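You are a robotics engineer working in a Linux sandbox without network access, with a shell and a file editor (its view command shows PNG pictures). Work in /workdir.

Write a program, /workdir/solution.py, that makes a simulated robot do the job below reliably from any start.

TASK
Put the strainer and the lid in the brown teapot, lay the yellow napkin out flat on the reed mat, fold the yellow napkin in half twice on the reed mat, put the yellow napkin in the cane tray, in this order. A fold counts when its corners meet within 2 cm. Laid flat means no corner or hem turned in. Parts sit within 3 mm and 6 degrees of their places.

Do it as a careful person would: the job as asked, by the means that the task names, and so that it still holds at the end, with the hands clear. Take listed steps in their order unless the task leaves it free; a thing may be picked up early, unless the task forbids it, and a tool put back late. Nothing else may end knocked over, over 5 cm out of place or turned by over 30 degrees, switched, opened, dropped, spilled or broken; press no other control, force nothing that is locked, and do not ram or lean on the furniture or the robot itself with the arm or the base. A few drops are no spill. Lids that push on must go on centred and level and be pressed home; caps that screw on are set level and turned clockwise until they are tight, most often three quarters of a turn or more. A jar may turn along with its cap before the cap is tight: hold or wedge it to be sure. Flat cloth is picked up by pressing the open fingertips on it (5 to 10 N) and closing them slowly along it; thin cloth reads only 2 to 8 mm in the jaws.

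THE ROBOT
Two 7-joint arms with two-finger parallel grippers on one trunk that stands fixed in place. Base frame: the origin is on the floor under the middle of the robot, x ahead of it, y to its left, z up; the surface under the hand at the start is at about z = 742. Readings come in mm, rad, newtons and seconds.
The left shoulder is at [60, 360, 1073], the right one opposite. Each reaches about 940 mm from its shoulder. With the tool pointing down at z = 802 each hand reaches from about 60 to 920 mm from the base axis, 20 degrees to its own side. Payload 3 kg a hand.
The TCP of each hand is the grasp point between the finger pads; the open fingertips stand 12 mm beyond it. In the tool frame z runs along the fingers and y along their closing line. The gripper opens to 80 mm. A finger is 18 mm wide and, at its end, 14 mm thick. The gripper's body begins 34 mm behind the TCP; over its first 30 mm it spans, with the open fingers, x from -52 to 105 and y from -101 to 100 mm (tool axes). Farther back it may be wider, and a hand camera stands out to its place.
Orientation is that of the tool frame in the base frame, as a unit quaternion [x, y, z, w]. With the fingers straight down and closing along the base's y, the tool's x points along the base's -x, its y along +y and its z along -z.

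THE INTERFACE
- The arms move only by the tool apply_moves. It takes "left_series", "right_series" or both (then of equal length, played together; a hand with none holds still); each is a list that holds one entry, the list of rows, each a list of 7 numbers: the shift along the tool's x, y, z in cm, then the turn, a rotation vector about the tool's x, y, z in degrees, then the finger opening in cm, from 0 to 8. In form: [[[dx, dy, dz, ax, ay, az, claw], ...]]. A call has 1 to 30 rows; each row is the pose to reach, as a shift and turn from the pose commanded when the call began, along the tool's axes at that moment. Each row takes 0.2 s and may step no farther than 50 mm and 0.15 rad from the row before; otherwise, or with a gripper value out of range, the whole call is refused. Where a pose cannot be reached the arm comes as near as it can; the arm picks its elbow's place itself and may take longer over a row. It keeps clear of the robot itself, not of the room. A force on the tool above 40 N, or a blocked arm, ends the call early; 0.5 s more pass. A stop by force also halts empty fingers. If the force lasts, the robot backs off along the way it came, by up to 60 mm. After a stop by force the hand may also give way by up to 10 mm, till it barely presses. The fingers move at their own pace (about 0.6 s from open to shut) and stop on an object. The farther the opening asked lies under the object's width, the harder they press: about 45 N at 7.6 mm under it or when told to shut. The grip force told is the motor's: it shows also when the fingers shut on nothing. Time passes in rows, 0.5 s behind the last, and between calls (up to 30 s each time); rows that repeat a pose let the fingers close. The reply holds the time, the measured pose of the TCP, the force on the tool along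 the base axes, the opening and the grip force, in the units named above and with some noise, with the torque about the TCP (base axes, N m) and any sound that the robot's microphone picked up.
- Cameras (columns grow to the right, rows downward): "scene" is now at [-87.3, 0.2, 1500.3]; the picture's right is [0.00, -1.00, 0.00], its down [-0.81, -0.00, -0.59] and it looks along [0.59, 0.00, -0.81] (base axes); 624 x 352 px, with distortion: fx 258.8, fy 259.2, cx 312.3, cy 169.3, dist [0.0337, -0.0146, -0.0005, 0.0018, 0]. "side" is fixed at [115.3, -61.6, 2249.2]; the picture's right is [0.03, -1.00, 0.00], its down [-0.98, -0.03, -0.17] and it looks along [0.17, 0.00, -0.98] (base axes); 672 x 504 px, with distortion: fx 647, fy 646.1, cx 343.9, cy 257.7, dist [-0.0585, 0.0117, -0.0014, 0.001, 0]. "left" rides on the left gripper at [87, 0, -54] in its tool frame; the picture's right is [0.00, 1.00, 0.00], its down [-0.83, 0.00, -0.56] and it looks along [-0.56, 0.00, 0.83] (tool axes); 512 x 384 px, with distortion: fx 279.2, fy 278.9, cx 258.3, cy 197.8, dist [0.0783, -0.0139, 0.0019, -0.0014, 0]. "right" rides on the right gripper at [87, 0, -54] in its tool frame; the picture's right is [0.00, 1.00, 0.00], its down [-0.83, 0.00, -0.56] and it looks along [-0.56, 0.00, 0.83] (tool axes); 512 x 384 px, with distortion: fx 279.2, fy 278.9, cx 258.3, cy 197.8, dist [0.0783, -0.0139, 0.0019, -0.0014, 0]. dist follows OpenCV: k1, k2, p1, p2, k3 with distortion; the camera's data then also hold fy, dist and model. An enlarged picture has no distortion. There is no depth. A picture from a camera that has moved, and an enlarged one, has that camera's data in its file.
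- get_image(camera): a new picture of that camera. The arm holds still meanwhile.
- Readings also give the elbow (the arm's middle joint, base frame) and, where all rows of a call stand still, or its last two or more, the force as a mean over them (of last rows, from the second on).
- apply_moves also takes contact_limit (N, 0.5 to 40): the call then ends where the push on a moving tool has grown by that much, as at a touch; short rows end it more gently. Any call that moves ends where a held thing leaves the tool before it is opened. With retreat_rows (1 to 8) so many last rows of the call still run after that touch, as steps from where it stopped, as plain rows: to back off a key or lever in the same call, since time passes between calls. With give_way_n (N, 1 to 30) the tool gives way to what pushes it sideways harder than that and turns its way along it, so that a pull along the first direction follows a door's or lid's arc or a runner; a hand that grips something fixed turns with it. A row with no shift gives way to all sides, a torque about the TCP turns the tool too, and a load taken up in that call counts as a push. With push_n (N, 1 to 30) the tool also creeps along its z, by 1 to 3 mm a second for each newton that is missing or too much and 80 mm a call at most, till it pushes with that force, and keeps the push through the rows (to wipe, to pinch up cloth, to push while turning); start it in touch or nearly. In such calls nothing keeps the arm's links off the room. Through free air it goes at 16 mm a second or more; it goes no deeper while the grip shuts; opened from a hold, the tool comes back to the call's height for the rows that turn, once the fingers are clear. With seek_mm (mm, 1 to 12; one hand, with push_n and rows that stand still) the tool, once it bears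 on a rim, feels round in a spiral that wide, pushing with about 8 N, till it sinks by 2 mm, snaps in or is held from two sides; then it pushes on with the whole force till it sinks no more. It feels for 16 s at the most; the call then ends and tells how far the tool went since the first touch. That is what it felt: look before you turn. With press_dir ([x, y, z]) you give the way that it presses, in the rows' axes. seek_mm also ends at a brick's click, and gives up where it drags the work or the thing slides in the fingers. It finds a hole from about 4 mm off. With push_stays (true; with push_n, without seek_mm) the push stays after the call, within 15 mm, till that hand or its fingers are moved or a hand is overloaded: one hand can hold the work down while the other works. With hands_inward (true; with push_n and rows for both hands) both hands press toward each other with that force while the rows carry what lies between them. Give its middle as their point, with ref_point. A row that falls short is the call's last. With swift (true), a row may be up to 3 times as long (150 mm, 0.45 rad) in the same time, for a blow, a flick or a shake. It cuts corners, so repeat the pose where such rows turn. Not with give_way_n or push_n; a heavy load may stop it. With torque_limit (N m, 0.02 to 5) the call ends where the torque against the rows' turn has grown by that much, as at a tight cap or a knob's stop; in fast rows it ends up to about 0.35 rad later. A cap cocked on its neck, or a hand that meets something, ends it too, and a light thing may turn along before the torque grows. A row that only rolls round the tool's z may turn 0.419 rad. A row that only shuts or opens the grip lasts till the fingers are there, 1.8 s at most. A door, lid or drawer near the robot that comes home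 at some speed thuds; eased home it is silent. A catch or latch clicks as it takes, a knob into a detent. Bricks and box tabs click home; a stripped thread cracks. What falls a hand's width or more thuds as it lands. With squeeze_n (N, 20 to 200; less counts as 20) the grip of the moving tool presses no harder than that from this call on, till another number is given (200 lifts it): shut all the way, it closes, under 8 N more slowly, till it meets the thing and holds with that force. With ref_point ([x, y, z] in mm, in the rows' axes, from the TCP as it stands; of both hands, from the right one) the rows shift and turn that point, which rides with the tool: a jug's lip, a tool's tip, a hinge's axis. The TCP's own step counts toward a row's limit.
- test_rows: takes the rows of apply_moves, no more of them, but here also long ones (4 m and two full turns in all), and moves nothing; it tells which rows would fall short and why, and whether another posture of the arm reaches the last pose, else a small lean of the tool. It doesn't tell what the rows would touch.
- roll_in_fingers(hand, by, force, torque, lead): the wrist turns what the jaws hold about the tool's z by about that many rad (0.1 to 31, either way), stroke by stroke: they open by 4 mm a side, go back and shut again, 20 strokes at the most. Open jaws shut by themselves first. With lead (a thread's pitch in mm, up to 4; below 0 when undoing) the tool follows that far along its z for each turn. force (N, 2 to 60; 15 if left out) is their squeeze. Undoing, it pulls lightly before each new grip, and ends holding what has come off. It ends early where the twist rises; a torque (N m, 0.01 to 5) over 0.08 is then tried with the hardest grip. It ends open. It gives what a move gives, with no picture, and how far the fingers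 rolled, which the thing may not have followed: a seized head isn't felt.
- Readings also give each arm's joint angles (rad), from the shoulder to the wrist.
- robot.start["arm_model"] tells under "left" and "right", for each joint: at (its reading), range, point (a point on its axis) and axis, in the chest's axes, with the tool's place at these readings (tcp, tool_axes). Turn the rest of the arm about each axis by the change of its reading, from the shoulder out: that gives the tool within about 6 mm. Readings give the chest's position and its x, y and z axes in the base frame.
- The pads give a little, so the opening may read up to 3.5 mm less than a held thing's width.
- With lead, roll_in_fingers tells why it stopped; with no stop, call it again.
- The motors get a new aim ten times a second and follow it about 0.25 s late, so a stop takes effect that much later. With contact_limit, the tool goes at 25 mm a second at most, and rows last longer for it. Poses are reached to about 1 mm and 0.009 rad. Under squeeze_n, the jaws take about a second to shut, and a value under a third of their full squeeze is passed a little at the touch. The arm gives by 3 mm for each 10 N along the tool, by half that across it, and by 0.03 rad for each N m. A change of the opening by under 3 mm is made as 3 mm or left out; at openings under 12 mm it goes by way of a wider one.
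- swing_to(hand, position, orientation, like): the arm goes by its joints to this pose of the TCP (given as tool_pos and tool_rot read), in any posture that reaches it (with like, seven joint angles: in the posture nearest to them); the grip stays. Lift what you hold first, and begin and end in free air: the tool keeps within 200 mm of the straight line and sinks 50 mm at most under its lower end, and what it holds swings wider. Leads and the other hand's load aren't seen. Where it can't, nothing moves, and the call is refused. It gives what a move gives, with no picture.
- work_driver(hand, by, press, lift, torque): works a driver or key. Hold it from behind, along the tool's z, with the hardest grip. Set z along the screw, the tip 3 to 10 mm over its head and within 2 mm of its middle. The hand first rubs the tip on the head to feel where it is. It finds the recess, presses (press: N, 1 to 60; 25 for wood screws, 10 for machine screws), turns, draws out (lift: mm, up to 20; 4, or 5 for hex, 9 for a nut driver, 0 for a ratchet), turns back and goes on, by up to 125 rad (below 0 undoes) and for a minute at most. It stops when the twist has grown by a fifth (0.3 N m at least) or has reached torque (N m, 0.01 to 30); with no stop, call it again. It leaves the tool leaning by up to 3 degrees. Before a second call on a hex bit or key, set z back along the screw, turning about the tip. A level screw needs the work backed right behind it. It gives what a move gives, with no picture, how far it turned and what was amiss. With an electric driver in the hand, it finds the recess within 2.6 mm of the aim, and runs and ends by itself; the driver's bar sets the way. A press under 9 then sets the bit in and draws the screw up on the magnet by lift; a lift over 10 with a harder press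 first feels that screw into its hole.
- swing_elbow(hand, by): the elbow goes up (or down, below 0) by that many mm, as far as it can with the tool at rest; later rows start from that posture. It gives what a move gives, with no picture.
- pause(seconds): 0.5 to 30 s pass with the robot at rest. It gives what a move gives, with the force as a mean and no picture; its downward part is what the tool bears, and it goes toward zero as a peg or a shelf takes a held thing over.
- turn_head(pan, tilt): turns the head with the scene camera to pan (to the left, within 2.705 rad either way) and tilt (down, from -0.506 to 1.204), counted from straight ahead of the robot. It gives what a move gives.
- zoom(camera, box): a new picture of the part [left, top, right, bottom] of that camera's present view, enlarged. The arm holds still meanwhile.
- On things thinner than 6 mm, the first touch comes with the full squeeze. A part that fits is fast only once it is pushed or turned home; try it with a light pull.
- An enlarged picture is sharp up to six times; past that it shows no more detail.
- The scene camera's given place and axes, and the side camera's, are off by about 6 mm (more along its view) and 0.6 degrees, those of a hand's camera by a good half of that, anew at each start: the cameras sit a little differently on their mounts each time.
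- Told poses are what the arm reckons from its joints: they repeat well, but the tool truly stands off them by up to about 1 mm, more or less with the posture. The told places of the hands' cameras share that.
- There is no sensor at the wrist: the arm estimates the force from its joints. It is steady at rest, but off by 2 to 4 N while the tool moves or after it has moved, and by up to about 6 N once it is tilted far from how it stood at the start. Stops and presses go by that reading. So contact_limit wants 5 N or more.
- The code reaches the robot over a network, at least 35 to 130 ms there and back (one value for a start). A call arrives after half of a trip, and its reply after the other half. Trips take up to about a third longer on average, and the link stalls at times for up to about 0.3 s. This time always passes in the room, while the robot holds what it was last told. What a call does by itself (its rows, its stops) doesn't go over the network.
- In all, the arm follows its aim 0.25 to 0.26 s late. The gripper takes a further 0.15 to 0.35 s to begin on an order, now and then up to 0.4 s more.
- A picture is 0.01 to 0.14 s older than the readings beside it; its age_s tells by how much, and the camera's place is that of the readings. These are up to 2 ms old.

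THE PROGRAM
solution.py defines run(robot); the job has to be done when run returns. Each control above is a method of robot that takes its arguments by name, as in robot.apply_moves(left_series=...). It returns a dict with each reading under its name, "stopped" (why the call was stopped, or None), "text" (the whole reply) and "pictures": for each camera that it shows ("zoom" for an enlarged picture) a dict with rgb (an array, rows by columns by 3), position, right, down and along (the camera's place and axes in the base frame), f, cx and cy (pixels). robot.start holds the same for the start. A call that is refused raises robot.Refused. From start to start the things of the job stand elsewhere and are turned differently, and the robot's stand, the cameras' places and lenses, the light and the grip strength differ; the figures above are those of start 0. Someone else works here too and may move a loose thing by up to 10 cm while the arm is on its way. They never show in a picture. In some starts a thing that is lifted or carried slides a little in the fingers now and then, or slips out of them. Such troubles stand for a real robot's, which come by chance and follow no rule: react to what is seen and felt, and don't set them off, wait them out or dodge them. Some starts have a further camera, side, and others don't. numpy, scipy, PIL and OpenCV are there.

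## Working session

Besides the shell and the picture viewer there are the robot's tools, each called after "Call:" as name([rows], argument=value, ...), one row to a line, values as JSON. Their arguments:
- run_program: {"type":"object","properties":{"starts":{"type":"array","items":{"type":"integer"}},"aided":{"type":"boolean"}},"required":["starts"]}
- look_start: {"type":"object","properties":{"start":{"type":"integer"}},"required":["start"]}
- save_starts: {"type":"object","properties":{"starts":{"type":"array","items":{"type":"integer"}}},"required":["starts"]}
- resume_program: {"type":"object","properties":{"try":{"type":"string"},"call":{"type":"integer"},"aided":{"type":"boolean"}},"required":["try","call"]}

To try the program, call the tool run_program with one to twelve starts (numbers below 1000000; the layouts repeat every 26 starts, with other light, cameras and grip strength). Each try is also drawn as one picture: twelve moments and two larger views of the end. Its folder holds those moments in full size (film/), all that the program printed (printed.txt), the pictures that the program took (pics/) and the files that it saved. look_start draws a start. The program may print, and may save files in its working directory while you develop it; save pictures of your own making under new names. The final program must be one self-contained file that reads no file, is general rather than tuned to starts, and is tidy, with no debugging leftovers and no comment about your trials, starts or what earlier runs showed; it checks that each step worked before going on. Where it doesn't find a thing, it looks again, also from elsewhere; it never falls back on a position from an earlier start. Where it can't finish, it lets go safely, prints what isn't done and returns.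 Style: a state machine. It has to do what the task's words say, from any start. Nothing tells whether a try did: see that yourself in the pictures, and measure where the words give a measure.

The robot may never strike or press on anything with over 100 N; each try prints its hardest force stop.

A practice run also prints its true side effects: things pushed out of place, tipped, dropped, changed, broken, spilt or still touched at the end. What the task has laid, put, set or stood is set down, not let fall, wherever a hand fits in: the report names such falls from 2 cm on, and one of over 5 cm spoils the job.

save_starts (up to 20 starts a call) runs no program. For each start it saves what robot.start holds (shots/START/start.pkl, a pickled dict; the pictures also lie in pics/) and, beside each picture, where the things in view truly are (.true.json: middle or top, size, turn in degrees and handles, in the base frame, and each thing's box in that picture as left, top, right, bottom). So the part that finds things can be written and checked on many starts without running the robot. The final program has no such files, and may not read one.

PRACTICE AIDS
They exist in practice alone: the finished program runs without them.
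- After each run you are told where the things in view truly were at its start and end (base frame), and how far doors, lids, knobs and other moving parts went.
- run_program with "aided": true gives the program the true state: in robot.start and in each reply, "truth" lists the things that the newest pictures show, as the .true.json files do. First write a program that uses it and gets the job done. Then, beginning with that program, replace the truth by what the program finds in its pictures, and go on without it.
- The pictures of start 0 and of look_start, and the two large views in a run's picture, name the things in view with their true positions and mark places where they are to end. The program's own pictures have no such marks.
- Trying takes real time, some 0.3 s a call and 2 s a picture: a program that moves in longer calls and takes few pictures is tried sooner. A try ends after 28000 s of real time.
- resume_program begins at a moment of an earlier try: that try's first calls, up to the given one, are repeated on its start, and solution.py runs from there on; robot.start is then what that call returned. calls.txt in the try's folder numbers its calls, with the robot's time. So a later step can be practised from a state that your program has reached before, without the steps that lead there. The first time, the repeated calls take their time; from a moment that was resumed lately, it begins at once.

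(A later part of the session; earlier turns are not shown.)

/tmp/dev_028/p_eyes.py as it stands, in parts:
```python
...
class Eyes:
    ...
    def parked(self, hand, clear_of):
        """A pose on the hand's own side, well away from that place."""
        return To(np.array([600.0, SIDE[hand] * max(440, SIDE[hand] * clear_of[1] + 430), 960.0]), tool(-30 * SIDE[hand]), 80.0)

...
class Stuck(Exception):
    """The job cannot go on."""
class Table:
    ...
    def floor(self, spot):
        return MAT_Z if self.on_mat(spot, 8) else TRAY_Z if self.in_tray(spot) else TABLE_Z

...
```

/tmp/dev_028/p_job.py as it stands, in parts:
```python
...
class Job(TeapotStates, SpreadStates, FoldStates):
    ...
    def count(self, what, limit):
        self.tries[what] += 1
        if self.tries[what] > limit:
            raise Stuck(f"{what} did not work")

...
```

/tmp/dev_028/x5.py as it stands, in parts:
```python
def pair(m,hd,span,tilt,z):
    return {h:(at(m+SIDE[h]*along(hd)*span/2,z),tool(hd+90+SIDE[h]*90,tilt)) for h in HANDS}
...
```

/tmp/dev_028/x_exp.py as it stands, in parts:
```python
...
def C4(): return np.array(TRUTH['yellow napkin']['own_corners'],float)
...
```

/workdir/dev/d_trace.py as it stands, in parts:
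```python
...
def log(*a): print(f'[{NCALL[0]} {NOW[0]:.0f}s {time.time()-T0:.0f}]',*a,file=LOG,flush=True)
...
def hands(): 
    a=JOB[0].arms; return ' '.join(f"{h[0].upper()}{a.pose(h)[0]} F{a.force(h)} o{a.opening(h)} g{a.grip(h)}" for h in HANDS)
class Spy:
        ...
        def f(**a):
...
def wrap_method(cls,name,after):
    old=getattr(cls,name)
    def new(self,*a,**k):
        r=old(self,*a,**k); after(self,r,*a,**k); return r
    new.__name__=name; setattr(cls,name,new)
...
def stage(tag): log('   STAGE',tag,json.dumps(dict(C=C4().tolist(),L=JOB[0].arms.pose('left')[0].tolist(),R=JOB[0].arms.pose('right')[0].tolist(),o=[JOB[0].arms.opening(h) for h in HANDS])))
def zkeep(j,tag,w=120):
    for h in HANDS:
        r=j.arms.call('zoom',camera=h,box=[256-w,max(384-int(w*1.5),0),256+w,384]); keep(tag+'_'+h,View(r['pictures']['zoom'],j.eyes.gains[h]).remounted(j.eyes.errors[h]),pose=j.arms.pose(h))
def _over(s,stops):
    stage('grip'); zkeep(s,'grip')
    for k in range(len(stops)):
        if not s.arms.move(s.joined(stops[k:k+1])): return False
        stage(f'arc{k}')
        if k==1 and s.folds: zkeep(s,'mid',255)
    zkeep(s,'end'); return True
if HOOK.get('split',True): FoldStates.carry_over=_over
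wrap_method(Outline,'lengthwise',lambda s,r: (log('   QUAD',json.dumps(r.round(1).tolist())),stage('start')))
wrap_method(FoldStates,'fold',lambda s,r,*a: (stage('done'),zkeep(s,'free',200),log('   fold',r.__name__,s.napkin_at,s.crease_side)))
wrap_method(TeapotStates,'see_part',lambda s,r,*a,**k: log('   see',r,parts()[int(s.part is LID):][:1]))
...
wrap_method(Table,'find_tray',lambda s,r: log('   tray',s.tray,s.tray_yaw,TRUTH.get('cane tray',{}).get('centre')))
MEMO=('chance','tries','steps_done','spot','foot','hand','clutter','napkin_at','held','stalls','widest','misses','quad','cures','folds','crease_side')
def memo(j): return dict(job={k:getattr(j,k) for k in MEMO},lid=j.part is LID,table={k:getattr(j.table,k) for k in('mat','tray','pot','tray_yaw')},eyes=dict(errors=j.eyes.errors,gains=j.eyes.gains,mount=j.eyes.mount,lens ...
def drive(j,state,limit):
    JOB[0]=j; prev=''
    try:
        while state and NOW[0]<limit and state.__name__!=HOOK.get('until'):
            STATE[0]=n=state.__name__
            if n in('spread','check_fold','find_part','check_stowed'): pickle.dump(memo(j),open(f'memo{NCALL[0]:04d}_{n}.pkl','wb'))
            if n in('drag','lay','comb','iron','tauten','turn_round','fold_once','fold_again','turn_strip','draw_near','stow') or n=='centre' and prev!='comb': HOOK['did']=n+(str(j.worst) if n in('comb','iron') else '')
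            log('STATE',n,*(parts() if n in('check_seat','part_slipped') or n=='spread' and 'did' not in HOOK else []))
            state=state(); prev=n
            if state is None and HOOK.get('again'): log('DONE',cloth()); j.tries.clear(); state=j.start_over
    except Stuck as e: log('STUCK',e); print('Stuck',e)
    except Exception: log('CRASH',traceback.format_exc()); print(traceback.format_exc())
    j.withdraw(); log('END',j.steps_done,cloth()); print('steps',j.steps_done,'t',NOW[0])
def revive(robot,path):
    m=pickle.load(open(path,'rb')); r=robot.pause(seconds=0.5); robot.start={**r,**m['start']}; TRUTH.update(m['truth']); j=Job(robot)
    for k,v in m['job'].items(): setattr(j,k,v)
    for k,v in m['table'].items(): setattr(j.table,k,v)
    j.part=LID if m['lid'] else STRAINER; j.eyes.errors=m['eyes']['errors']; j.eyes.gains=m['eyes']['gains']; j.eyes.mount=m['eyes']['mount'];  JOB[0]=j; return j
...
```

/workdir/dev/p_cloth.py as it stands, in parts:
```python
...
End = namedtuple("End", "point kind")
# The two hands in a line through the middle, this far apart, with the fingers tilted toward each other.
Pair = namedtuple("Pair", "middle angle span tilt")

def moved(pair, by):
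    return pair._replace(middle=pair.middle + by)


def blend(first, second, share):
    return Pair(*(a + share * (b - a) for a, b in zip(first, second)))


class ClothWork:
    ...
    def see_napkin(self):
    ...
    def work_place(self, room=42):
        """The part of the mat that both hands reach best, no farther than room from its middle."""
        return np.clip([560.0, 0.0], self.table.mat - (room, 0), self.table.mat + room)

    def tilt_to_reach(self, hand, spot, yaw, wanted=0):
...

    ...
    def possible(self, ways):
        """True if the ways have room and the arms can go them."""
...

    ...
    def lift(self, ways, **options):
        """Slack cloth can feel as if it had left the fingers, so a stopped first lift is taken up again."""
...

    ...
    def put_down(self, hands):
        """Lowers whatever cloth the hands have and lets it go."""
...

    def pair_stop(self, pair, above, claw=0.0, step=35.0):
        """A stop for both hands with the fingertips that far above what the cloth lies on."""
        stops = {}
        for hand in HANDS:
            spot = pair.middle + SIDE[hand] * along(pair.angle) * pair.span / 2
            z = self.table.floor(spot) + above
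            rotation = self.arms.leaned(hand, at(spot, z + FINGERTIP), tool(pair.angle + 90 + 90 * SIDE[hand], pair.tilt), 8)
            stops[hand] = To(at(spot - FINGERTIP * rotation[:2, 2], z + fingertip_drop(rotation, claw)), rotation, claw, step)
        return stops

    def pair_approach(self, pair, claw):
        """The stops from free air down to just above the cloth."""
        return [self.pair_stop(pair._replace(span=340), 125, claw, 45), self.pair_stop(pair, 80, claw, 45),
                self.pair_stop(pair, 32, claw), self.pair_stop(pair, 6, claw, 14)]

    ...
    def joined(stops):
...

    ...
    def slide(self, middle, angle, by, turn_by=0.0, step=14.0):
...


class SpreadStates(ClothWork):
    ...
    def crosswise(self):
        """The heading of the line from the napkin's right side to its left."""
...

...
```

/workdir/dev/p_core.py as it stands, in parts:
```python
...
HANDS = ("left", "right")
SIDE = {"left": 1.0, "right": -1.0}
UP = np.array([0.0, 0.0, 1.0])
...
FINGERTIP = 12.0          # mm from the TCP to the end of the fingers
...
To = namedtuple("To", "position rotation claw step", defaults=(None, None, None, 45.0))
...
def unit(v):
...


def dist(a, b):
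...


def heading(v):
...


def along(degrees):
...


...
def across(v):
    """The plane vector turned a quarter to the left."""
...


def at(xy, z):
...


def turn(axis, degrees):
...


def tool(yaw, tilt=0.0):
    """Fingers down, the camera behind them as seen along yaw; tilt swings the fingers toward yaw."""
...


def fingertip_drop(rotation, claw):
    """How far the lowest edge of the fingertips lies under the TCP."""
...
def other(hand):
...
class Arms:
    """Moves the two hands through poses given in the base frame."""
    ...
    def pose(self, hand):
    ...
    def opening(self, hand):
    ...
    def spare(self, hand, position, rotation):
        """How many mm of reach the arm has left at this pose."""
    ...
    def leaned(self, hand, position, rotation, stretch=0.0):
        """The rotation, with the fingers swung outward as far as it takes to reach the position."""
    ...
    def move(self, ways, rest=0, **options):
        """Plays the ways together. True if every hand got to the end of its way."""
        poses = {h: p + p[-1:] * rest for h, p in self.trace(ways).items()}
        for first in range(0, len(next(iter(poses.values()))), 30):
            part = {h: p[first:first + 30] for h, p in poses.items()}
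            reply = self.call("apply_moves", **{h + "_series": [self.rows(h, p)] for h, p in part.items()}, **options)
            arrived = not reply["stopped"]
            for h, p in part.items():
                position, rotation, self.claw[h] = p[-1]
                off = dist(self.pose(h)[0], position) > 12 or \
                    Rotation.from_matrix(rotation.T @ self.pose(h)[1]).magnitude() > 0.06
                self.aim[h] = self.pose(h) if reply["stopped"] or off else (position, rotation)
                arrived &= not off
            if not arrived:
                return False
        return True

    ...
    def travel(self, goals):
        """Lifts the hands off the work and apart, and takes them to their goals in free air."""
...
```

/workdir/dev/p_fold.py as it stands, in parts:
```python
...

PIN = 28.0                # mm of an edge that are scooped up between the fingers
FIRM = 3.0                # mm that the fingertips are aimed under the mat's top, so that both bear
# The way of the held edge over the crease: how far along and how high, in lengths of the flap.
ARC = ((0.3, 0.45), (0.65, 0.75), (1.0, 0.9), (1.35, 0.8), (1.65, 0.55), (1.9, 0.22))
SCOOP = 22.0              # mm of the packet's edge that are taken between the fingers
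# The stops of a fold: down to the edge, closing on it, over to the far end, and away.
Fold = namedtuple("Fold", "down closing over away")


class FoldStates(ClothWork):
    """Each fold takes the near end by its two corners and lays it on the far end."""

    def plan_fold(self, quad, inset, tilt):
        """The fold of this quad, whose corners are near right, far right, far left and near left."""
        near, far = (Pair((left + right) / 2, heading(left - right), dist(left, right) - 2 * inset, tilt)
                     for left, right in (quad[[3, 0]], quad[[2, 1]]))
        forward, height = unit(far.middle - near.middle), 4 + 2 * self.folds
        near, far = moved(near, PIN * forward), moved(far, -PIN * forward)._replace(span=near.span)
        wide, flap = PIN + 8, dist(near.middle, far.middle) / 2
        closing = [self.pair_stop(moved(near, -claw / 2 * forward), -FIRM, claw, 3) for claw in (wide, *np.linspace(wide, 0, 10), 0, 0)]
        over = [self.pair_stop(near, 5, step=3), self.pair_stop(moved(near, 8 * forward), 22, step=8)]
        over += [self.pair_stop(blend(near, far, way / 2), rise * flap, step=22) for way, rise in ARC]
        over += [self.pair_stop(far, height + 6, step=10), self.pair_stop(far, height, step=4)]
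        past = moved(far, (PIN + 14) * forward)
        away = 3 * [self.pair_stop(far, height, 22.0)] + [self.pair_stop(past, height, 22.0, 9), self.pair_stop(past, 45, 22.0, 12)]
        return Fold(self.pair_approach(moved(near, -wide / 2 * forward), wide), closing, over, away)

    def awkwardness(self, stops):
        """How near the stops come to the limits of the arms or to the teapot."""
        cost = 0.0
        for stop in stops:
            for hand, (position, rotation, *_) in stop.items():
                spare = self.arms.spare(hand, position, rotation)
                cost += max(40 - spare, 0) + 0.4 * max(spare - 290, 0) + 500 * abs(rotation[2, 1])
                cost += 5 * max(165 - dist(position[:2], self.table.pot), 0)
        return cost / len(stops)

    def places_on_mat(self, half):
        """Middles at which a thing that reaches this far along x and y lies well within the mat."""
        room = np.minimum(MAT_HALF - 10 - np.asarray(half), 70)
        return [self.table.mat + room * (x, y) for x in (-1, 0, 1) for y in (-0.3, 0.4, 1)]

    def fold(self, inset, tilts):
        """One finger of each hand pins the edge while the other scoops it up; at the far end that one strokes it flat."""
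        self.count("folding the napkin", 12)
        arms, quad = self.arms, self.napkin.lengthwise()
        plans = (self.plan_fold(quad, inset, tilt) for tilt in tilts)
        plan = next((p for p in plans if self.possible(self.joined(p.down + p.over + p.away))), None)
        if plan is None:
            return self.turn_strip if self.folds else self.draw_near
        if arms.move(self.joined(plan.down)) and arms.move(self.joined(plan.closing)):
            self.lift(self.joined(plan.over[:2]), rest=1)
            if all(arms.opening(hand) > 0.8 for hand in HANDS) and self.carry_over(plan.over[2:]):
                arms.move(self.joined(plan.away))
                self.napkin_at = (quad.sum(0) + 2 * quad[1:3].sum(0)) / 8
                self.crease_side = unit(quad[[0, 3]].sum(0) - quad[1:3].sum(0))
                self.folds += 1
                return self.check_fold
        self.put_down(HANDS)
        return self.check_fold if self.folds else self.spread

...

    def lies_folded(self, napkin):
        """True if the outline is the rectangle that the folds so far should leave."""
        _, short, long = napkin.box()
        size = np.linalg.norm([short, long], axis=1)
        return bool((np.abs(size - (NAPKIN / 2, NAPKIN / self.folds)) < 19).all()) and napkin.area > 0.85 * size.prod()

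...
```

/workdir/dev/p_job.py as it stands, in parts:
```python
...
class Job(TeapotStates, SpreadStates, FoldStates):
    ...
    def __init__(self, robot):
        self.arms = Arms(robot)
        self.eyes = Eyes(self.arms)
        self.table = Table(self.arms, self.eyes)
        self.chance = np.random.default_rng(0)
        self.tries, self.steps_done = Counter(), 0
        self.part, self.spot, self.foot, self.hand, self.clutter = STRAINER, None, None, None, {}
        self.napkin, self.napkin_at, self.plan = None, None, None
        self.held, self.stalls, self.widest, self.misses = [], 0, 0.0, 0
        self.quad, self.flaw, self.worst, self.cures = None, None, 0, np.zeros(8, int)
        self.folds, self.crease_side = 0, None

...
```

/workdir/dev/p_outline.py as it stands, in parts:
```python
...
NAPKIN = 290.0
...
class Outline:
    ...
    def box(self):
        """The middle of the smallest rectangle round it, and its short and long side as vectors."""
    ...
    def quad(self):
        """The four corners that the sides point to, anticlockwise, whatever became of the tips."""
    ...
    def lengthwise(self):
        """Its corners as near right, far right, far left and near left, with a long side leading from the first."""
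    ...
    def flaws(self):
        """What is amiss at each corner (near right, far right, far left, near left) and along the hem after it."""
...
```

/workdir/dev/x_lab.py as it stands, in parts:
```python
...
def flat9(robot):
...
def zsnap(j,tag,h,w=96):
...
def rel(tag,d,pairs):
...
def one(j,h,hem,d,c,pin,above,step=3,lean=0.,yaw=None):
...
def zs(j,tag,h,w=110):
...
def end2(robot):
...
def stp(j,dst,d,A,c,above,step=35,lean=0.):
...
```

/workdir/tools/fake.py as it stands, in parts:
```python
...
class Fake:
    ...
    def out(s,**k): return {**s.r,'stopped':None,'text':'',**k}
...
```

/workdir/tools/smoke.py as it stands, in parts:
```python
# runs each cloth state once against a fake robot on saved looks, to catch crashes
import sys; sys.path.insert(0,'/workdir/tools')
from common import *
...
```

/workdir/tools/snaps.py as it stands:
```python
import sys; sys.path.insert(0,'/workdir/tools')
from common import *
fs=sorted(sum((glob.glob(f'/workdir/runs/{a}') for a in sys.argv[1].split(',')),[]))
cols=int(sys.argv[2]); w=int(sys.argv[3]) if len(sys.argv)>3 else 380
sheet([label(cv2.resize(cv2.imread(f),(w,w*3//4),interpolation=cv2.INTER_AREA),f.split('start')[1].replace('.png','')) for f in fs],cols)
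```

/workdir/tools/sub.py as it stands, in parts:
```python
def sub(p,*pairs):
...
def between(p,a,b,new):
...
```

View /tmp/m.png

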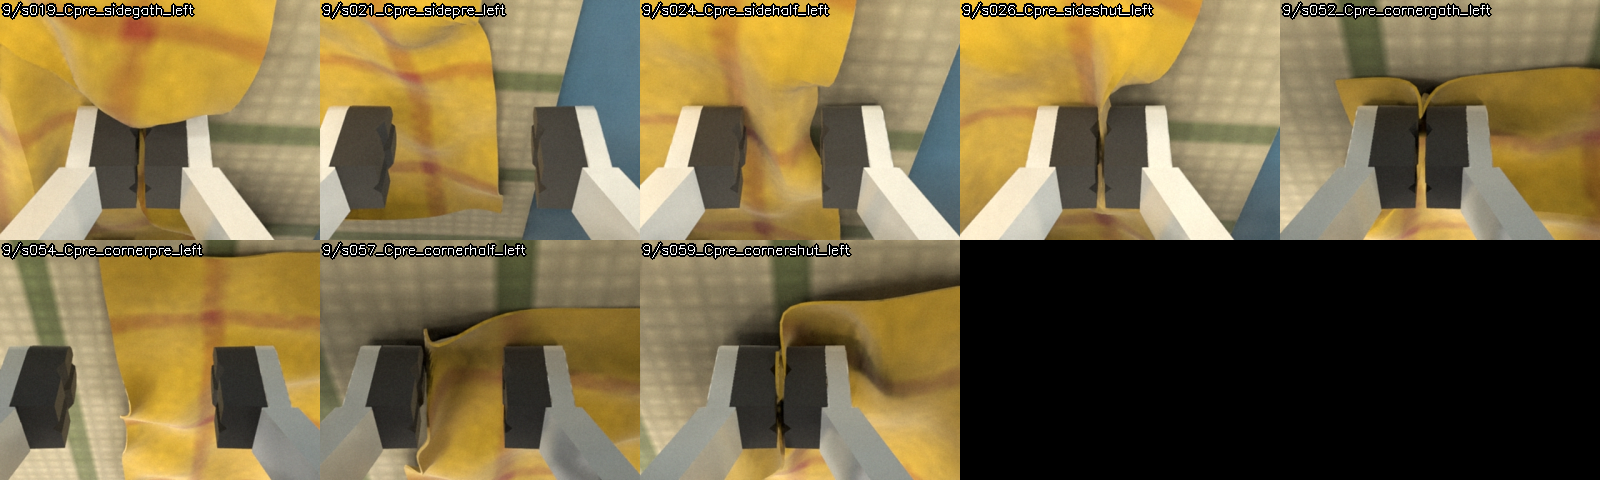

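```bash
cd /workdir/dev; cat >> x_lab.py <<'EOF'
def release(j,dst,d,over=6,end=6,claw=24):
    a=j.arms; A=over-28
    a.move(j.joined([stp(j,dst,d,A,c,end,4) for c in (0,8,16,claw,claw)]+[stp(j,dst,d,A,claw,45,12)]))
def iron2(j,dst,d,back=60,wide=72,depth=0,lean=2.):
    a=j.arms; S=lambda c,z,s=35:stp(j,dst,d,-back,c,z,s,lean)
    a.move(j.joined([S(4,45),S(4,12,14),S(4,-depth,3),S(4,-depth)]+[S(c,-depth,9) for c in np.linspace(4,wide,10)[1:]]+[S(wide,-depth)]*2+[S(wide,45,12)]),rest=1)
def go1(j,h,tip,din,pin,c,lean=0.):
    j.arms.travel({h:one(j,h,tip,din,c,pin,140,45,lean),other(h):j.eyes.parked(other(h),tip)})
def iron1(j,h,tip,din,pin=50,wide=58,depth=0,lean=2.):
    S=lambda c,z,s=35:one(j,h,tip,din,c,pin,z,s,lean)
    j.arms.move({h:[S(4,40),S(4,12,14),S(4,-depth,3),S(4,-depth)]+[S(c,-depth,9) for c in np.linspace(4,wide,9)[1:]]+[S(wide,-depth)]*2+[S(wide,35,12)]},rest=1)
def knead(j,h,tip,din,cover=8,c0=26,c1=3,depth=0,lean=0.,tag='k',reopen=True):
    S=lambda c,z,s=35:one(j,h,tip,din,c,cover+c0,z,s,lean); a=j.arms
    a.move({h:[S(c0,35),S(c0,16,14),S(c0,-depth,4),S(c0,-depth)]},rest=1); log(hands()); zs(j,tag+'press',h,130)
    a.move({h:[S(c,-depth,4) for c in np.linspace(c0,c1,6)[1:]]},rest=2); zs(j,tag+'shut',h,130)
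    a.move({h:([S(c,-depth,4) for c in np.linspace(c1,c0,6)[1:]]+[S(c0,-depth)]*2 if reopen else [])+[S(c0,35,10)]},rest=1); zs(j,tag+'off',h,130)
EOF
cat x_lab.py > x_exp.py; cat >> x_exp.py <<'EOF'
def run(robot):
    j,dst,d,P=end2(robot); a=j.arms; h='right'
    release(j,dst,d); rel('open',d,P)
    iron2(j,dst._replace(span=dst.span+24),d); rel('iron',d,P); zsnap(j,'iron','right',160)
    s=across(d); X=C4()[1,:2]+3*d
    go1(j,h,X+6*s,-d,50,4); iron1(j,h,X+6*s,-d); rel('iron1',d,P); zs(j,'iron1',h,130)
    X=C4()[1,:2]+3*d
    knead(j,h,X+6*s,-d); rel('knead',d,P)
    X=C4()[1,:2]+2*d; g=unit(s-d)
    knead(j,h,X,g,cover=10,tag='diag'); rel('kneaddiag',d,P)
EOF
cd ..; tools/mk.sh 9999 x_exp.py
```

```text
1756 ../solution.py
```

Call:
resume_program(try="037_start9", call=220, aided=true)

```text
start 9: the program ran to its end; ended at 473 s after 20 calls; force stops 0; side effects: none; picture: runs/039_start9/film.png
truly, at the start (base frame, mm): teapot strainer middle [791.0, 246.0, 768.0], turned -126.0 degrees; brown teapot lid middle [676.0, 387.0, 756.0], turned 84.0 degrees; yellow napkin middle [511.0, 308.0, 761.0], its own corners [[429.0, 308.0, 741.0], [483.0, 249.0, 741.0], [607.0, 260.0, 757.0], [477.0, 340.0, 777.0]], 23% lying open; reed mat top [565.0, -70.0, 742.0], turned 0.0 degrees; tea tray top [547.0, -420.0, 745.0], turned -90.0 degrees
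truly, at the end (base frame, mm): teapot strainer middle [670.0, -423.0, 808.0], turned -125.0 degrees; brown teapot lid middle [669.0, -424.0, 846.0], turned 84.0 degrees; yellow napkin middle [690.0, -22.0, 746.0], its own corners [[798.0, -25.0, 749.0], [785.0, -37.0, 752.0], [784.0, -25.0, 744.0], [781.0, -18.0, 744.0]], 28% lying open; reed mat top [565.0, -70.0, 742.0], turned 0.0 degrees; tea tray top [547.0, -420.0, 745.0], turned -90.0 degrees; brown teapot middle [670.0, -420.0, 785.0], turned -90.0 degrees; cane tray middle [547.0, -420.0, 751.0], turned -90.0 degrees
```

```bash
cd /workdir; grep -vE "SNAP" runs/039_start9/log.txt | cut -c1-150; python3 tools/snaps.py '039*/s0*.png' 4 400
```

```text
[2 438s 48] REL open 0-2:[-0.5 -6.7 13. ] 1-2:[-19.6  -3.4  18. ] 3-2:[-0.3  7.2  3. ] | z [17. 22.  4.  7.] open 0.26 near 20 all 27 [[740
[3 444s 69] REL iron 0-2:[11.7 -5.8  6. ] 1-2:[-5.7 -9.4 13. ] 3-2:[1.9 7.  0. ] | z [10. 17.  4.  4.] open 0.27 near 17 all 22 [[750
[6 450s 79]    SWING left True
[7 455s 100] REL iron1 0-2:[11.7 -5.8  7. ] 1-2:[-5.7 -9.4 16. ] 3-2:[1.9 7.  1. ] | z [10. 19.  3.  4.] open 0.27 near 19 all 24 [[795
[9 458s 111] L[599.5 439.6 960.2] F[-1.4 -1.  -1.9] o79.9 g0.1 R[764.4 -41.9 757.3] F[-2.2 -2.6  8.9] o26.2 g0.3
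[14 464s 141] REL knead 0-2:[12.5 -6.3  5. ] 1-2:[ -6.2 -10.3   8. ] 3-2:[1.  7.5 0. ] | z [ 7. 10.  2.  2.] open 0.28 near 15 all 21 [[798
[15 467s 148] L[599.6 439.6 960.1] F[-1.5 -0.5 -0.8] o79.9 g0.1 R[764.1 -31.3 757. ] F[-1.9 -0.9  6.2] o25.8 g0.0
[20 473s 179] REL kneaddiag 0-2:[12.  -7.2  5. ] 1-2:[ -5.3 -10.8   8. ] 3-2:[1.  7.5 0. ] | z [ 7. 10.  2.  2.] open 0.28 near 15 all 21 [[798
```

View /tmp/m.png

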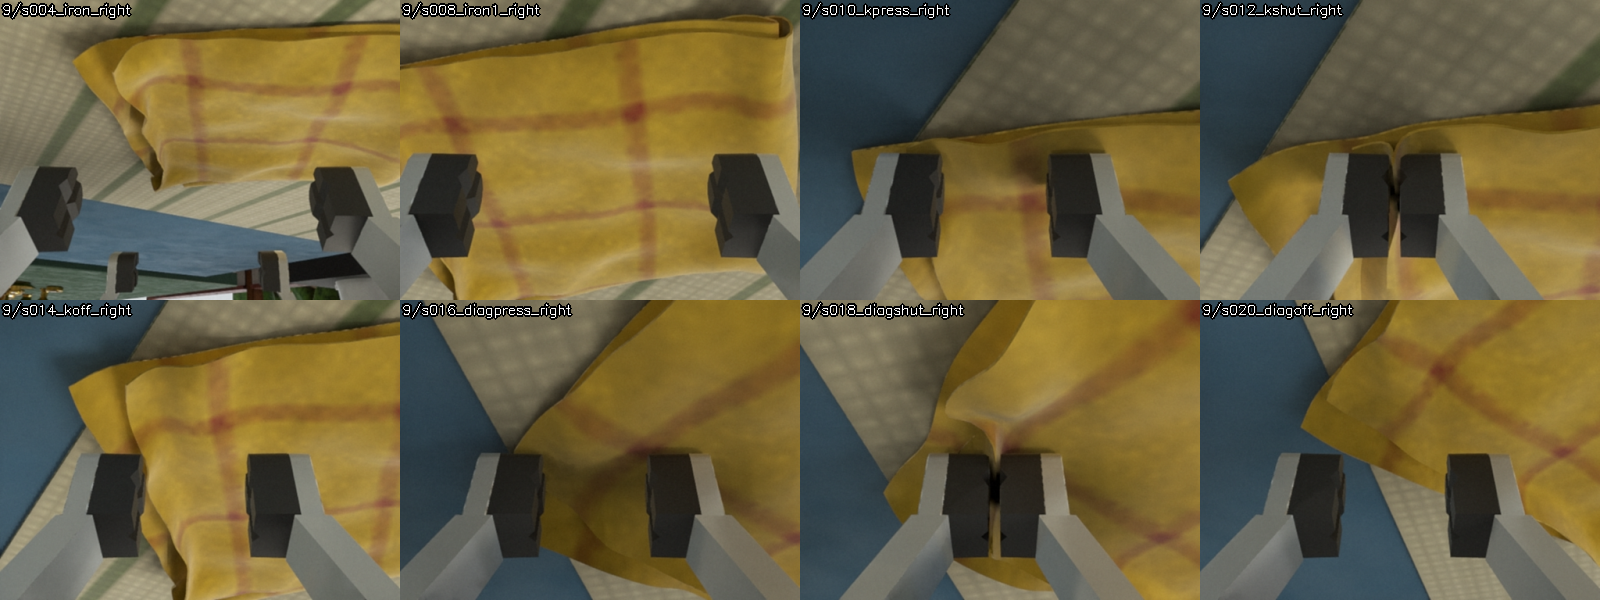

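```bash
cd /workdir/dev; cp -r /workdir/dev /tmp/dev_039; cat > /tmp/e.py <<'EOF'
import sys; sys.path.insert(0,'/workdir/tools')
from sub import *
sub('p_cloth',('''# The two hands in a line through the middle, this far apart, with the fingers tilted toward each other.
Pair = namedtuple("Pair", "middle angle span tilt")''','''# The two hands in a line through the middle, this far apart, with the fingers tilted toward each other;
# dip lowers the nearer finger of each.
Pair = namedtuple("Pair", "middle angle span tilt dip", defaults=(0.0,))'''))
between('p_cloth','    def pair_stop(','    def pair_approach(','''    def stop(self, hand, spot, rotation, above, claw, step):
        """A stop with the fingertips that far above what the cloth lies on."""
        z = self.table.floor(spot) + above
        rotation = self.arms.leaned(hand, at(spot, z + FINGERTIP), rotation, 8)
        return To(at(spot - FINGERTIP * rotation[:2, 2], z + fingertip_drop(rotation, claw)), rotation, float(claw), step)

    def pair_stop(self, pair, above, claw=0.0, step=35.0):
        stops = {}
        for hand in HANDS:
            spot, yaw = pair.middle + SIDE[hand] * along(pair.angle) * pair.span / 2, pair.angle + 90 + 90 * SIDE[hand]
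            tilt = max(np.arange(pair.tilt, 24.5, 2), key=lambda t: min(self.arms.spare(hand, at(spot, 755), tool(yaw, t)), -8))
            stops[hand] = self.stop(hand, spot, turn(at(along(pair.angle), 0), -pair.dip) @ tool(yaw, tilt), above, claw, step)
        return stops

''')
between('p_fold','PIN = 28.0','    def awkwardness','''PIN = 28.0                # mm of an edge that are scooped up between the fingers
FIRM = 3.0                # mm that the fingertips are aimed under the mat's top, so that both bear
# The way of the held edge over the crease: how far along and how high, in lengths of the flap.
ARC = ((0.3, 0.45), (0.65, 0.8), (1.0, 1.0), (1.35, 0.78), (1.65, 0.5), (1.88, 0.2))
# Of two layers folded together the inner one comes out longer, so the first fold sets it back by this much.
SETBACK = 6.0
SCOOP = 22.0              # mm of the packet's edge that are taken between the fingers
# A fold is made with the hands this far in from the sides and tilted and dipped by this much;
# they go this far past the far end and let go at this height.
Style = namedtuple("Style", "inset tilt dip past height")
STYLES = (Style(14.0, 0, 0.5, 4.0, 4.0), Style(19.0, 18, 1.7, 4.0, 6.0))
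# The stops of a fold (down to the edge, closing on it, over to the far end, letting go and stroking it flat)
# and the line on which the edge then lies.
Fold = namedtuple("Fold", "down closing over away edge")


def corners_of(middle, angle, length, width):
    """A rectangle whose long side has this heading: near right, far right, far left and near left."""
    forward = along((angle + 90) % 180 - 90)
    return middle + np.array([[-1, -1], [1, -1], [1, 1], [-1, 1]]) @ np.array([length * forward, width * across(forward)]) / 2


class FoldStates(ClothWork):
    """Each fold takes the near end by its two corners and lays it on the far end."""

    def plan_fold(self, quad, style, aside=0.0):
        """The fold of this quad, whose corners are near right, far right, far left and near left."""
        near, far = (Pair((left + right) / 2, heading(left - right), dist(left, right) - 2 * style.inset, style.tilt, style.dip)
                     for left, right in (quad[[3, 0]], quad[[2, 1]]))
        forward, wide = unit(far.middle - near.middle), PIN + 8
        edge = Pair(far.middle + style.past * forward + aside * across(forward), far.angle + 0.2 * aside, near.span, style.tilt, 2.0)
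        near, far = moved(near, PIN * forward), moved(edge, -PIN * forward)
        flap = dist(near.middle, far.middle) / 2
        closing = [self.pair_stop(moved(near, -claw / 2 * forward), -FIRM, claw, 3) for claw in (wide, *np.linspace(wide, 0, 10), 0, 0)]
        over = [self.pair_stop(near, 5, step=3), self.pair_stop(moved(near, 8 * forward), 22, step=8)]
        over += [self.pair_stop(blend(near, far, way / 2), rise * flap, step=22) for way, rise in ARC]
        over += [self.pair_stop(far, style.height + 6, step=10), self.pair_stop(far, style.height, step=4)]
        low = style.height - 7
        away = [self.pair_stop(moved(edge, (claw / 2 - back) * forward), above, claw, step) for back, claw, above, step in (
            *((PIN, claw, style.height, 5) for claw in (8, 16, 24, 24)), (PIN, 24, 45, 14),
            (62, 4, 45, 35), (62, 4, 12, 14), (62, 4, low, 3), *((62, claw, low, 9) for claw in np.linspace(4, 72, 10)),
            (62, 72, low, 9), (62, 72, low, 9), (62, 72, 45, 12))]
        return Fold(self.pair_approach(moved(near, -wide / 2 * forward), wide), closing, over, away, edge)

''')
between('p_fold','    def fold(self, inset','    def lies_folded','''    def fold(self, quad, aside=0.0):
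        """One finger of each hand pins the edge while the other scoops it up; at the far end the edge is stroked flat."""
        self.count("folding the napkin", 12)
        arms, style = self.arms, STYLES[self.folds]
        plans = (self.plan_fold(quad, style._replace(tilt=style.tilt + more), aside) for more in (0, 6))
        self.plan = plan = next((p for p in plans if self.possible(self.joined(p.down + p.over + p.away))), None)
        if plan is None:
            return self.turn_strip if self.folds else self.draw_near
        if arms.move(self.joined(plan.down)) and arms.move(self.joined(plan.closing)):
            self.lift(self.joined(plan.over[:2]), rest=1)
            if all(arms.opening(hand) > 0.8 for hand in HANDS) and self.carry_over(plan.over[2:]):
                self.let_go(plan.away)
                self.napkin_at = (quad.sum(0) + 2 * quad[1:3].sum(0)) / 8
                self.open_side = self.crease_side * -1 if self.folds else None
                self.crease_side = unit(quad[[0, 3]].sum(0) - quad[1:3].sum(0))
                self.folds += 1
                return self.knead if self.folds == 2 else self.check_fold
        self.put_down(HANDS)
        return self.check_fold if self.folds else self.spread

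    def carry_over(self, stops):
        return self.arms.move(self.joined(stops), rest=1)

    def let_go(self, stops):
        self.arms.move(self.joined(stops))

    def fold_once(self):
        self.folds = 0
        self.strip_heading = self.strip_places(self.quad.mean(0), (33, 147))[0][0]
        return self.fold(self.quad, SETBACK * np.sign(90 - self.strip_heading))

    def draw_near(self):
        middle, angle = self.quad.mean(0), self.crosswise()
        if not self.slide(middle - 60 * along(angle - 90), angle, self.work_place(58) - middle, 90 - angle):
            return self.lay_again
        return self.spread

    def strip_places(self, middle, headings):
        """How the strip may lie for the second fold, as (heading, middle, fold), the handiest first."""
        options = []
        for goal in headings:
            corners = corners_of(np.zeros(2), goal, NAPKIN, NAPKIN / 2)
            options += [(goal, place, self.plan_fold(place + corners, STYLES[1])) for place in self.places_on_mat(corners.max(0))]
        return sorted(options, key=lambda o: self.awkwardness(o[2].down[-1:] + o[2].away[-2:]) + 0.05 * dist(o[1], middle))

    def turn_strip(self):
        """Slides the strip round until it points away, as far as the arms need to work side by side at its ends."""
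        self.count("turning the napkin", 10)
        middle, _, long = self.napkin.box()
        angle = heading(long) % 180
        for headings in ([self.strip_heading], [180 - self.strip_heading]):
            for goal, place, plan in self.strip_places(middle, headings):
                if self.possible(self.joined(plan.down + plan.over + plan.away)) and self.slide(middle, angle, place - middle, goal - angle):
                    self.crease_side = turn(UP, goal - angle)[:2, :2] @ self.crease_side
                    return self.check_fold
        raise Stuck("the arms cannot reach to turn the napkin")

    def fold_again(self):
        return self.fold(self.napkin.lengthwise())

    def knead(self):
        """The scoop leaves the top corner curled up; gathering it into a ridge and drawing that out again takes the curl out."""
        edge = self.plan.edge
        side = np.sign(self.open_side @ along(edge.angle))
        hand, outward = HANDS[int(side < 0)], along(edge.angle - 90)
        pin = edge.middle + side * along(edge.angle) * (edge.span / 2 + STYLES[1].inset - 9) - 38 * outward
        rotation = tool(edge.angle + 90 + 90 * side, self.tilt_to_reach(hand, pin, edge.angle + 90 + 90 * side))
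        way = [self.stop(hand, pin + claw / 2 * outward, rotation, above, claw, step) for claw, above, step in (
            (26, 45, 30), (26, 16, 14), *((claw, 0, 4) for claw in (26, 26, 21, 16, 12, 7, 3, 3, 3, 7, 12, 16, 21, 26, 26, 26)), (26, 35, 10))]
        self.arms.travel({other(hand): self.eyes.parked(other(hand), pin), hand: self.stop(hand, pin, rotation, 140, 26, 45)})
        self.arms.move({hand: way})
        return self.check_fold

''')
sub('p_job',('self.folds, self.crease_side = 0, None','self.folds, self.crease_side, self.open_side, self.strip_heading = 0, None, None, None'))
EOF
python3 /tmp/e.py; cat > /tmp/e.py <<'EOF'
import sys; sys.path.insert(0,'/workdir/tools')
from sub import *
sub('d_trace',("wrap_method(Outline,'lengthwise',lambda s,r: (log('   QUAD',json.dumps(r.round(1).tolist())),stage('start')))\n","""def _letgo(s,stops):
    s.arms.move(s.joined(stops[:5])); stage('open'); s.arms.move(s.joined(stops[5:]))
FoldStates.let_go=_letgo
_fold=FoldStates.fold
def _fold2(s,quad,aside=0.): log('   QUAD',json.dumps(np.round(quad,1).tolist())); log('   ASIDE',aside); stage('start'); return _fold(s,quad,aside)
FoldStates.fold=_fold2
wrap_method(FoldStates,'knead',lambda s,r: stage('kneaded'))
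wrap_method(FoldStates,'scoop',lambda s,r,*a: stage('scooped'))
"""),
("stage('grip'); zkeep(s,'grip')","stage('grip')"),("    zkeep(s,'end'); return True","    return True"),
("(stage('done'),zkeep(s,'free',200),log(","(stage('done'),log("),
("'folds','crease_side')","'folds','crease_side','open_side','strip_heading')"),
("'draw_near','stow')","'draw_near','stow','knead')"))
EOF
python3 /tmp/e.py
cat x_lab.py > x_exp.py; cat >> x_exp.py <<'EOF'
_move=Arms.move
def run(robot):
    j=flat9(robot); a=j.arms
    HOOK['until']='stow'; JOB[0]=j; j.napkin=j.see_napkin(); j.quad=np.array([f.point for f in j.napkin.flaws()[::2]])
    drive(j,j.fold_once,9999)
EOF
cd ..; tools/mk.sh 9999 x_exp.py; cat tools/smoke.py | head -30
```

```text
1801 ../solution.py
# runs each cloth state once against a fake robot on saved looks, to catch crashes
import sys; sys.path.insert(0,'/workdir/tools')
from common import *
import os,time,traceback
from fake import Fake
ns={}; os.makedirs('/tmp/fk_start0',exist_ok=True); os.chdir('/tmp/fk_start0'); open('log.txt','w')
exec(compile(open('/workdir/solution.py').read(),'solution.py','exec'),ns); Plan,Outline=ns['Plan'],ns['Outline']
for f in sum((sorted(glob.glob(f'/workdir/runs/{a}*napkin.pkl')) for a in sys.argv[2:]),[]):
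    d=ld(ns,f); st=int(re.findall(r'start(\d+)',f)[0])%26; j=ns['Job'](ns['Spy'](Fake(st,[f]))); ns['JOB'][0]=j; t=j.table
    t.mat,t.tray,t.pot,t.tray_yaw=d['mat'],d['tray'],d['pot'],d['tray_yaw']; t.find_tray=lambda:None
    j.napkin=o=t.napkin_in(d['v'],d['c'],280); j.see_napkin=lambda:o; j.napkin_at=o.middle; j.crease_side=np.array([1.,0]); j.quad=o.lengthwise(); j.folds=1; out=[]
    for n in sys.argv[1].split(','):
        try: r=getattr(j,n)(); out.append(f'{n}>{r and r.__name__}')
        except ns['Stuck'] as e: out.append(f'{n}:{e}')
    print(f[14:],d['truth']['yellow napkin']['lies_open'],*out)
```

Call:
resume_program(try="018_start9", call=171, aided=true)

```text
start 9: the program ran to its end; ended at 442 s after 49 calls; force stops 0; side effects: none; picture: runs/040_start9/film.png
truly, at the start (base frame, mm): teapot strainer middle [791.0, 246.0, 768.0], turned -126.0 degrees; brown teapot lid middle [676.0, 387.0, 756.0], turned 84.0 degrees; yellow napkin middle [511.0, 308.0, 761.0], its own corners [[429.0, 308.0, 741.0], [483.0, 249.0, 741.0], [607.0, 260.0, 757.0], [477.0, 340.0, 777.0]], 23% lying open; reed mat top [565.0, -70.0, 742.0], turned 0.0 degrees; tea tray top [547.0, -420.0, 745.0], turned -90.0 degrees
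truly, at the end (base frame, mm): teapot strainer middle [670.0, -423.0, 808.0], turned -125.0 degrees; brown teapot lid middle [669.0, -424.0, 846.0], turned 84.0 degrees; yellow napkin middle [631.0, -48.0, 747.0], its own corners [[728.0, -20.0, 746.0], [719.0, -16.0, 744.0], [599.0, -81.0, 750.0], [739.0, -25.0, 743.0]], 27% lying open; reed mat top [565.0, -70.0, 742.0], turned 0.0 degrees; tea tray top [547.0, -420.0, 745.0], turned -90.0 degrees; brown teapot middle [670.0, -420.0, 785.0], turned -90.0 degrees; cane tray middle [547.0, -420.0, 751.0], turned -90.0 degrees
steps 4 t 442.0
```

```bash
cd /workdir; grep -vE "SNAP|STAGE" runs/040_start9/log.txt | cut -c1-220; python3 tools/stages.py 040;  python3 tools/tagged.py 3 520 190 '040*' fold_once,turn_strip,knead
```

```text
[3 340s 24] NAPKIN after  area 100 box [293.5 305.9] flaws [-9.6 -9.  -5.9 -0.7 -5.6 -8.2 -6.1 -9. ] open 0.96 near 290 all 420 [[419, -174, 743], [712, -153, 746], [705, 134, 747], [415, 116, 743]] L[295 290 295 291 422
[3 340s 24] STATE fold_once
[3 340s 24]    QUAD [[418.8, -172.3], [713.4, -155.0], [707.4, 135.4], [412.9, 118.3]]
[3 340s 24]    ASIDE -6.0
[7 351s 52]    lift True [(2.0, 17.6), (2.0, 20.5)] open 0.88 near 256 all 394 [[455, -172, 763], [710, -153, 746], [702, 134, 747], [450, 117, 763]]
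[17 369s 111]    fold check_fold [636.8 -14.1] [-1.  -0.1]
[17 369s 111] STATE check_fold
[19 373s 117] NAPKIN after fold_once area 51 box [151.1 305.3] flaws  open 0.5 near 14 all 294 [[707, -162, 754], [709, -151, 745], [711, 132, 744], [708, 127, 754]] 
[19 373s 117] STATE turn_strip
[23 383s 141]    slide True [638.  -16.5] 89.03666360111444 [-73.6  17. ] 57.96333639888556
[23 383s 141] STATE check_fold
[25 388s 147] NAPKIN after turn_strip area 51 box [150.9 305.1] flaws  open 0.49 near 14 all 296 [[727, -22, 754], [719, -14, 745], [480, 141, 745], [483, 135, 754]] 
[25 388s 147] STATE fold_again
[25 388s 147]    QUAD [[397.7, 24.5], [656.6, -141.0], [727.1, -21.6], [478.8, 140.5]]
[25 388s 147]    ASIDE 0.0
[29 401s 179]    lift True [(1.7, 7.0), (2.0, 17.3)] open 0.47 near 43 all 290 [[724, -23, 754], [717, -15, 745], [474, 124, 752], [505, 116, 780]]
[41 419s 252]    fold knead [628.4 -40.3] [-0.8  0.5]
[41 419s 252] STATE knead
[43 424s 256]    SWING right True
[44 430s 273] STATE check_fold
[46 434s 278] NAPKIN after knead area 27 box [154.4 155.7] flaws  open 0.27 near 137 all 151 [[728, -20, 746], [719, -16, 744], [599, -81, 750], [739, -25, 743]] 
[48 438s 283]    pot None [('rainer', [670.0, -423.0, 808.0], 0), ('ot lid', [669.0, -424.0, 846.0], 0), ('teapot', [670.0, -420.0, 785.0], 0)]
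[48 438s 283]    tray [ 549.3 -419.6] 0 [547.0, -420.0, 751.0]
[49 442s 285] END 4 open 0.27 near 137 all 151 [[728, -20, 746], [719, -16, 744], [599, -81, 750], [739, -25, 743]]
fold_once
  9 V o [2.0, 2.0] len (294,291,290,287) | R tip (-1,-16,-13) drag (-1,0) sw (-2,2) err (-3,-11,9) | L tip (1,11,-13) drag (3,-2) sw (3,-0) err (-3,-5,10)
fold_again
  9 V o [1.7, 2.0] L pre (-6,3,-9) (-11,2,-9) tips (-30,-1,-26) (0,9,2) drag (-0,-1) (-1,3) end (-71,-119,4) (16,2,-2) (-5,-1,-2)
```

View /tmp/m.png

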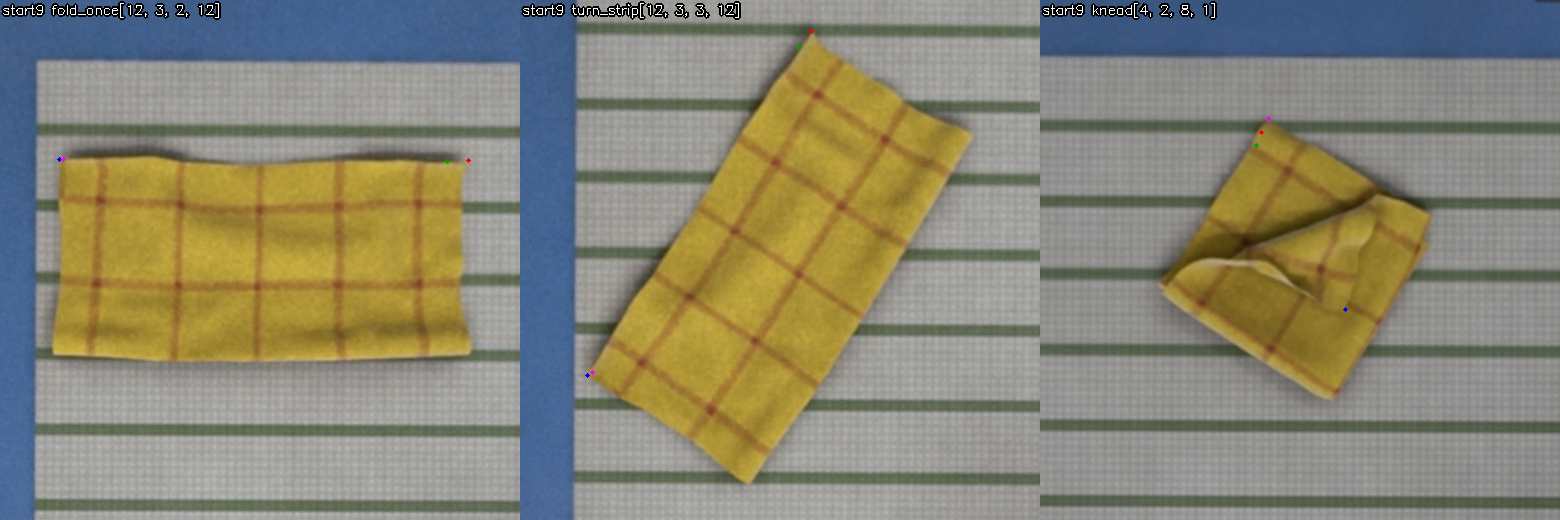

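```bash
cd /workdir/dev; cat x_lab.py > x_exp.py; cat >> x_exp.py <<'EOF'
def run(robot):
    j=revive(Spy(robot),'/workdir/runs/040_start9/memo0023_check_fold.pkl'); a=j.arms; STATE[0]='lab'
    q=np.array([[397.7, 24.5], [656.6, -141.0], [727.1, -21.6], [478.8, 140.5]]); plan=j.plan_fold(q,STYLES[1]); d=unit(q[1]-q[0]); P=[(2,1),(3,1)]
    a.move(j.joined(plan.down)); rel('down',d,P)
    for k0,k1 in ((0,2),(2,5),(5,7),(7,9),(9,13)):
        a.move(j.joined(plan.closing[k0:k1])); log(hands(),[round(float(np.degrees(np.arcsin(a.pose(h)[1][2,1]))),1) for h in HANDS]); rel('c',d,P); zs(j,f'c{k1}','left',100)
    j.lift(j.joined(plan.over[:1]),rest=1); zs(j,'up5','left',100); rel('up5',d,P)
    j.lift(j.joined(plan.over[1:2]),rest=1); zs(j,'up22','left',100); zs(j,'up22','right',100); rel('up22',d,P)
EOF
cd ..; tools/mk.sh 9999 x_exp.py
```

```text
1804 ../solution.py
```

Call:
resume_program(try="040_start9", call=196, aided=true)

```text
start 9: the program ran to its end; ended at 408 s after 17 calls; force stops 0; side effects: tray napkin is still touched; picture: runs/041_start9/film.png
truly, at the start (base frame, mm): teapot strainer middle [791.0, 246.0, 768.0], turned -126.0 degrees; brown teapot lid middle [676.0, 387.0, 756.0], turned 84.0 degrees; yellow napkin middle [511.0, 308.0, 761.0], its own corners [[429.0, 308.0, 741.0], [483.0, 249.0, 741.0], [607.0, 260.0, 757.0], [477.0, 340.0, 777.0]], 23% lying open; reed mat top [565.0, -70.0, 742.0], turned 0.0 degrees; tea tray top [547.0, -420.0, 745.0], turned -90.0 degrees
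truly, at the end (base frame, mm): teapot strainer middle [670.0, -423.0, 808.0], turned -125.0 degrees; brown teapot lid middle [669.0, -424.0, 846.0], turned 84.0 degrees; yellow napkin middle [567.0, -1.0, 748.0], its own corners [[727.0, -22.0, 754.0], [719.0, -14.0, 745.0], [480.0, 127.0, 752.0], [500.0, 110.0, 778.0]], 47% lying open; reed mat top [565.0, -70.0, 742.0], turned 0.0 degrees; tea tray top [547.0, -420.0, 745.0], turned -90.0 degrees
```

```bash
cd /workdir; grep -vE "SNAP|STAGE" runs/041_start9/log.txt | cut -c1-150; python3 tools/snaps.py '041*/s0*.png' 4 400
```

```text
[2 396s 185] REL down 2-1:[-284.9    1.9    0. ] 3-1:[-279.1   -1.6    9. ] | z [12.  3.  3. 12.] open 0.49 near 14 all 296 [[72
[3 397s 189] L[478.8 123.9 757.1] F[-2.4  1.5  8.2] o36.0 g0.1 R[413.4  32.9 757.6] F[-1.6  1.9  2. ] o36.4 g0.2 [1.8, -1.3]
[3 397s 189] REL c 2-1:[-284.9    1.9   -1. ] 3-1:[-277.4   -0.5    9. ] | z [12.  3.  2. 12.] open 0.49 near 14 all 296 [[72
[5 399s 200] L[484.  120.7 757. ] F[-5.4  1.3  8.8] o23.5 g0.1 R[418.8  29.5 757.8] F[-2.4  1.8  3.8] o24.1 g0.1 [2.1, -1.6]
[5 399s 200] REL c 2-1:[-276.1   -4.4    6. ] 3-1:[-272.8   -5.9   13. ] | z [12.  3.  9. 16.] open 0.49 near 14 all 287 [[72
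[7 400s 206] L[487.5 118.4 757.6] F[-4.1  3.1  8.4] o13.6 g0.0 R[422.8  27.  757.7] F[-1.   2.5  6.4] o14.6 g2.3 [2.0, -1.3]
[7 400s 206] REL c 2-1:[-268.7   -6.8   -2. ] 3-1:[-261.   -11.3   12. ] | z [12.  3.  1. 15.] open 0.49 near 17 all 280 [[72
[9 402s 213] L[490.4 116.4 757.4] F[-3.1  3.6  9.8] o8.2 g4.7 R[425.5  25.6 757.9] F[-1.2  1.7  4.5] o8.5 g0.9 [1.7, -1.5]
[9 402s 213] REL c 2-1:[-264.8   -9.1   -2. ] 3-1:[-259.9  -13.    13. ] | z [12.  3.  1. 16.] open 0.48 near 16 all 276 [[72
[11 404s 220] L[493.7 113.7 757.5] F[-3.9  1.6  9.4] o2.4 g5.0 R[429.4  23.3 757.9] F[-2.9  2.3  5.4] o6.5 g13.3 [1.9, -1.5]
[11 404s 220] REL c 2-1:[-259.    -8.9   -2. ] 3-1:[-258.5  -13.3   13. ] | z [12.  3.  1. 16.] open 0.47 near 16 all 270 [[72
[13 406s 229]    lift True [(1.7, 3.9), (2.0, 25.2)] 
[14 406s 231] REL up5 2-1:[-260.7  -10.     2. ] 3-1:[-258.5  -13.3   17. ] | z [12.  3.  5. 20.] open 0.47 near 16 all 272 [[72
[15 407s 237]    lift True [(1.7, 3.6), (2.0, 25.0)] 
[17 407s 241] REL up22 2-1:[-277.3   -9.9    7. ] 3-1:[-251.3  -13.5   33. ] | z [12.  3. 10. 36.] open 0.47 near 37 all 288 [[72
```

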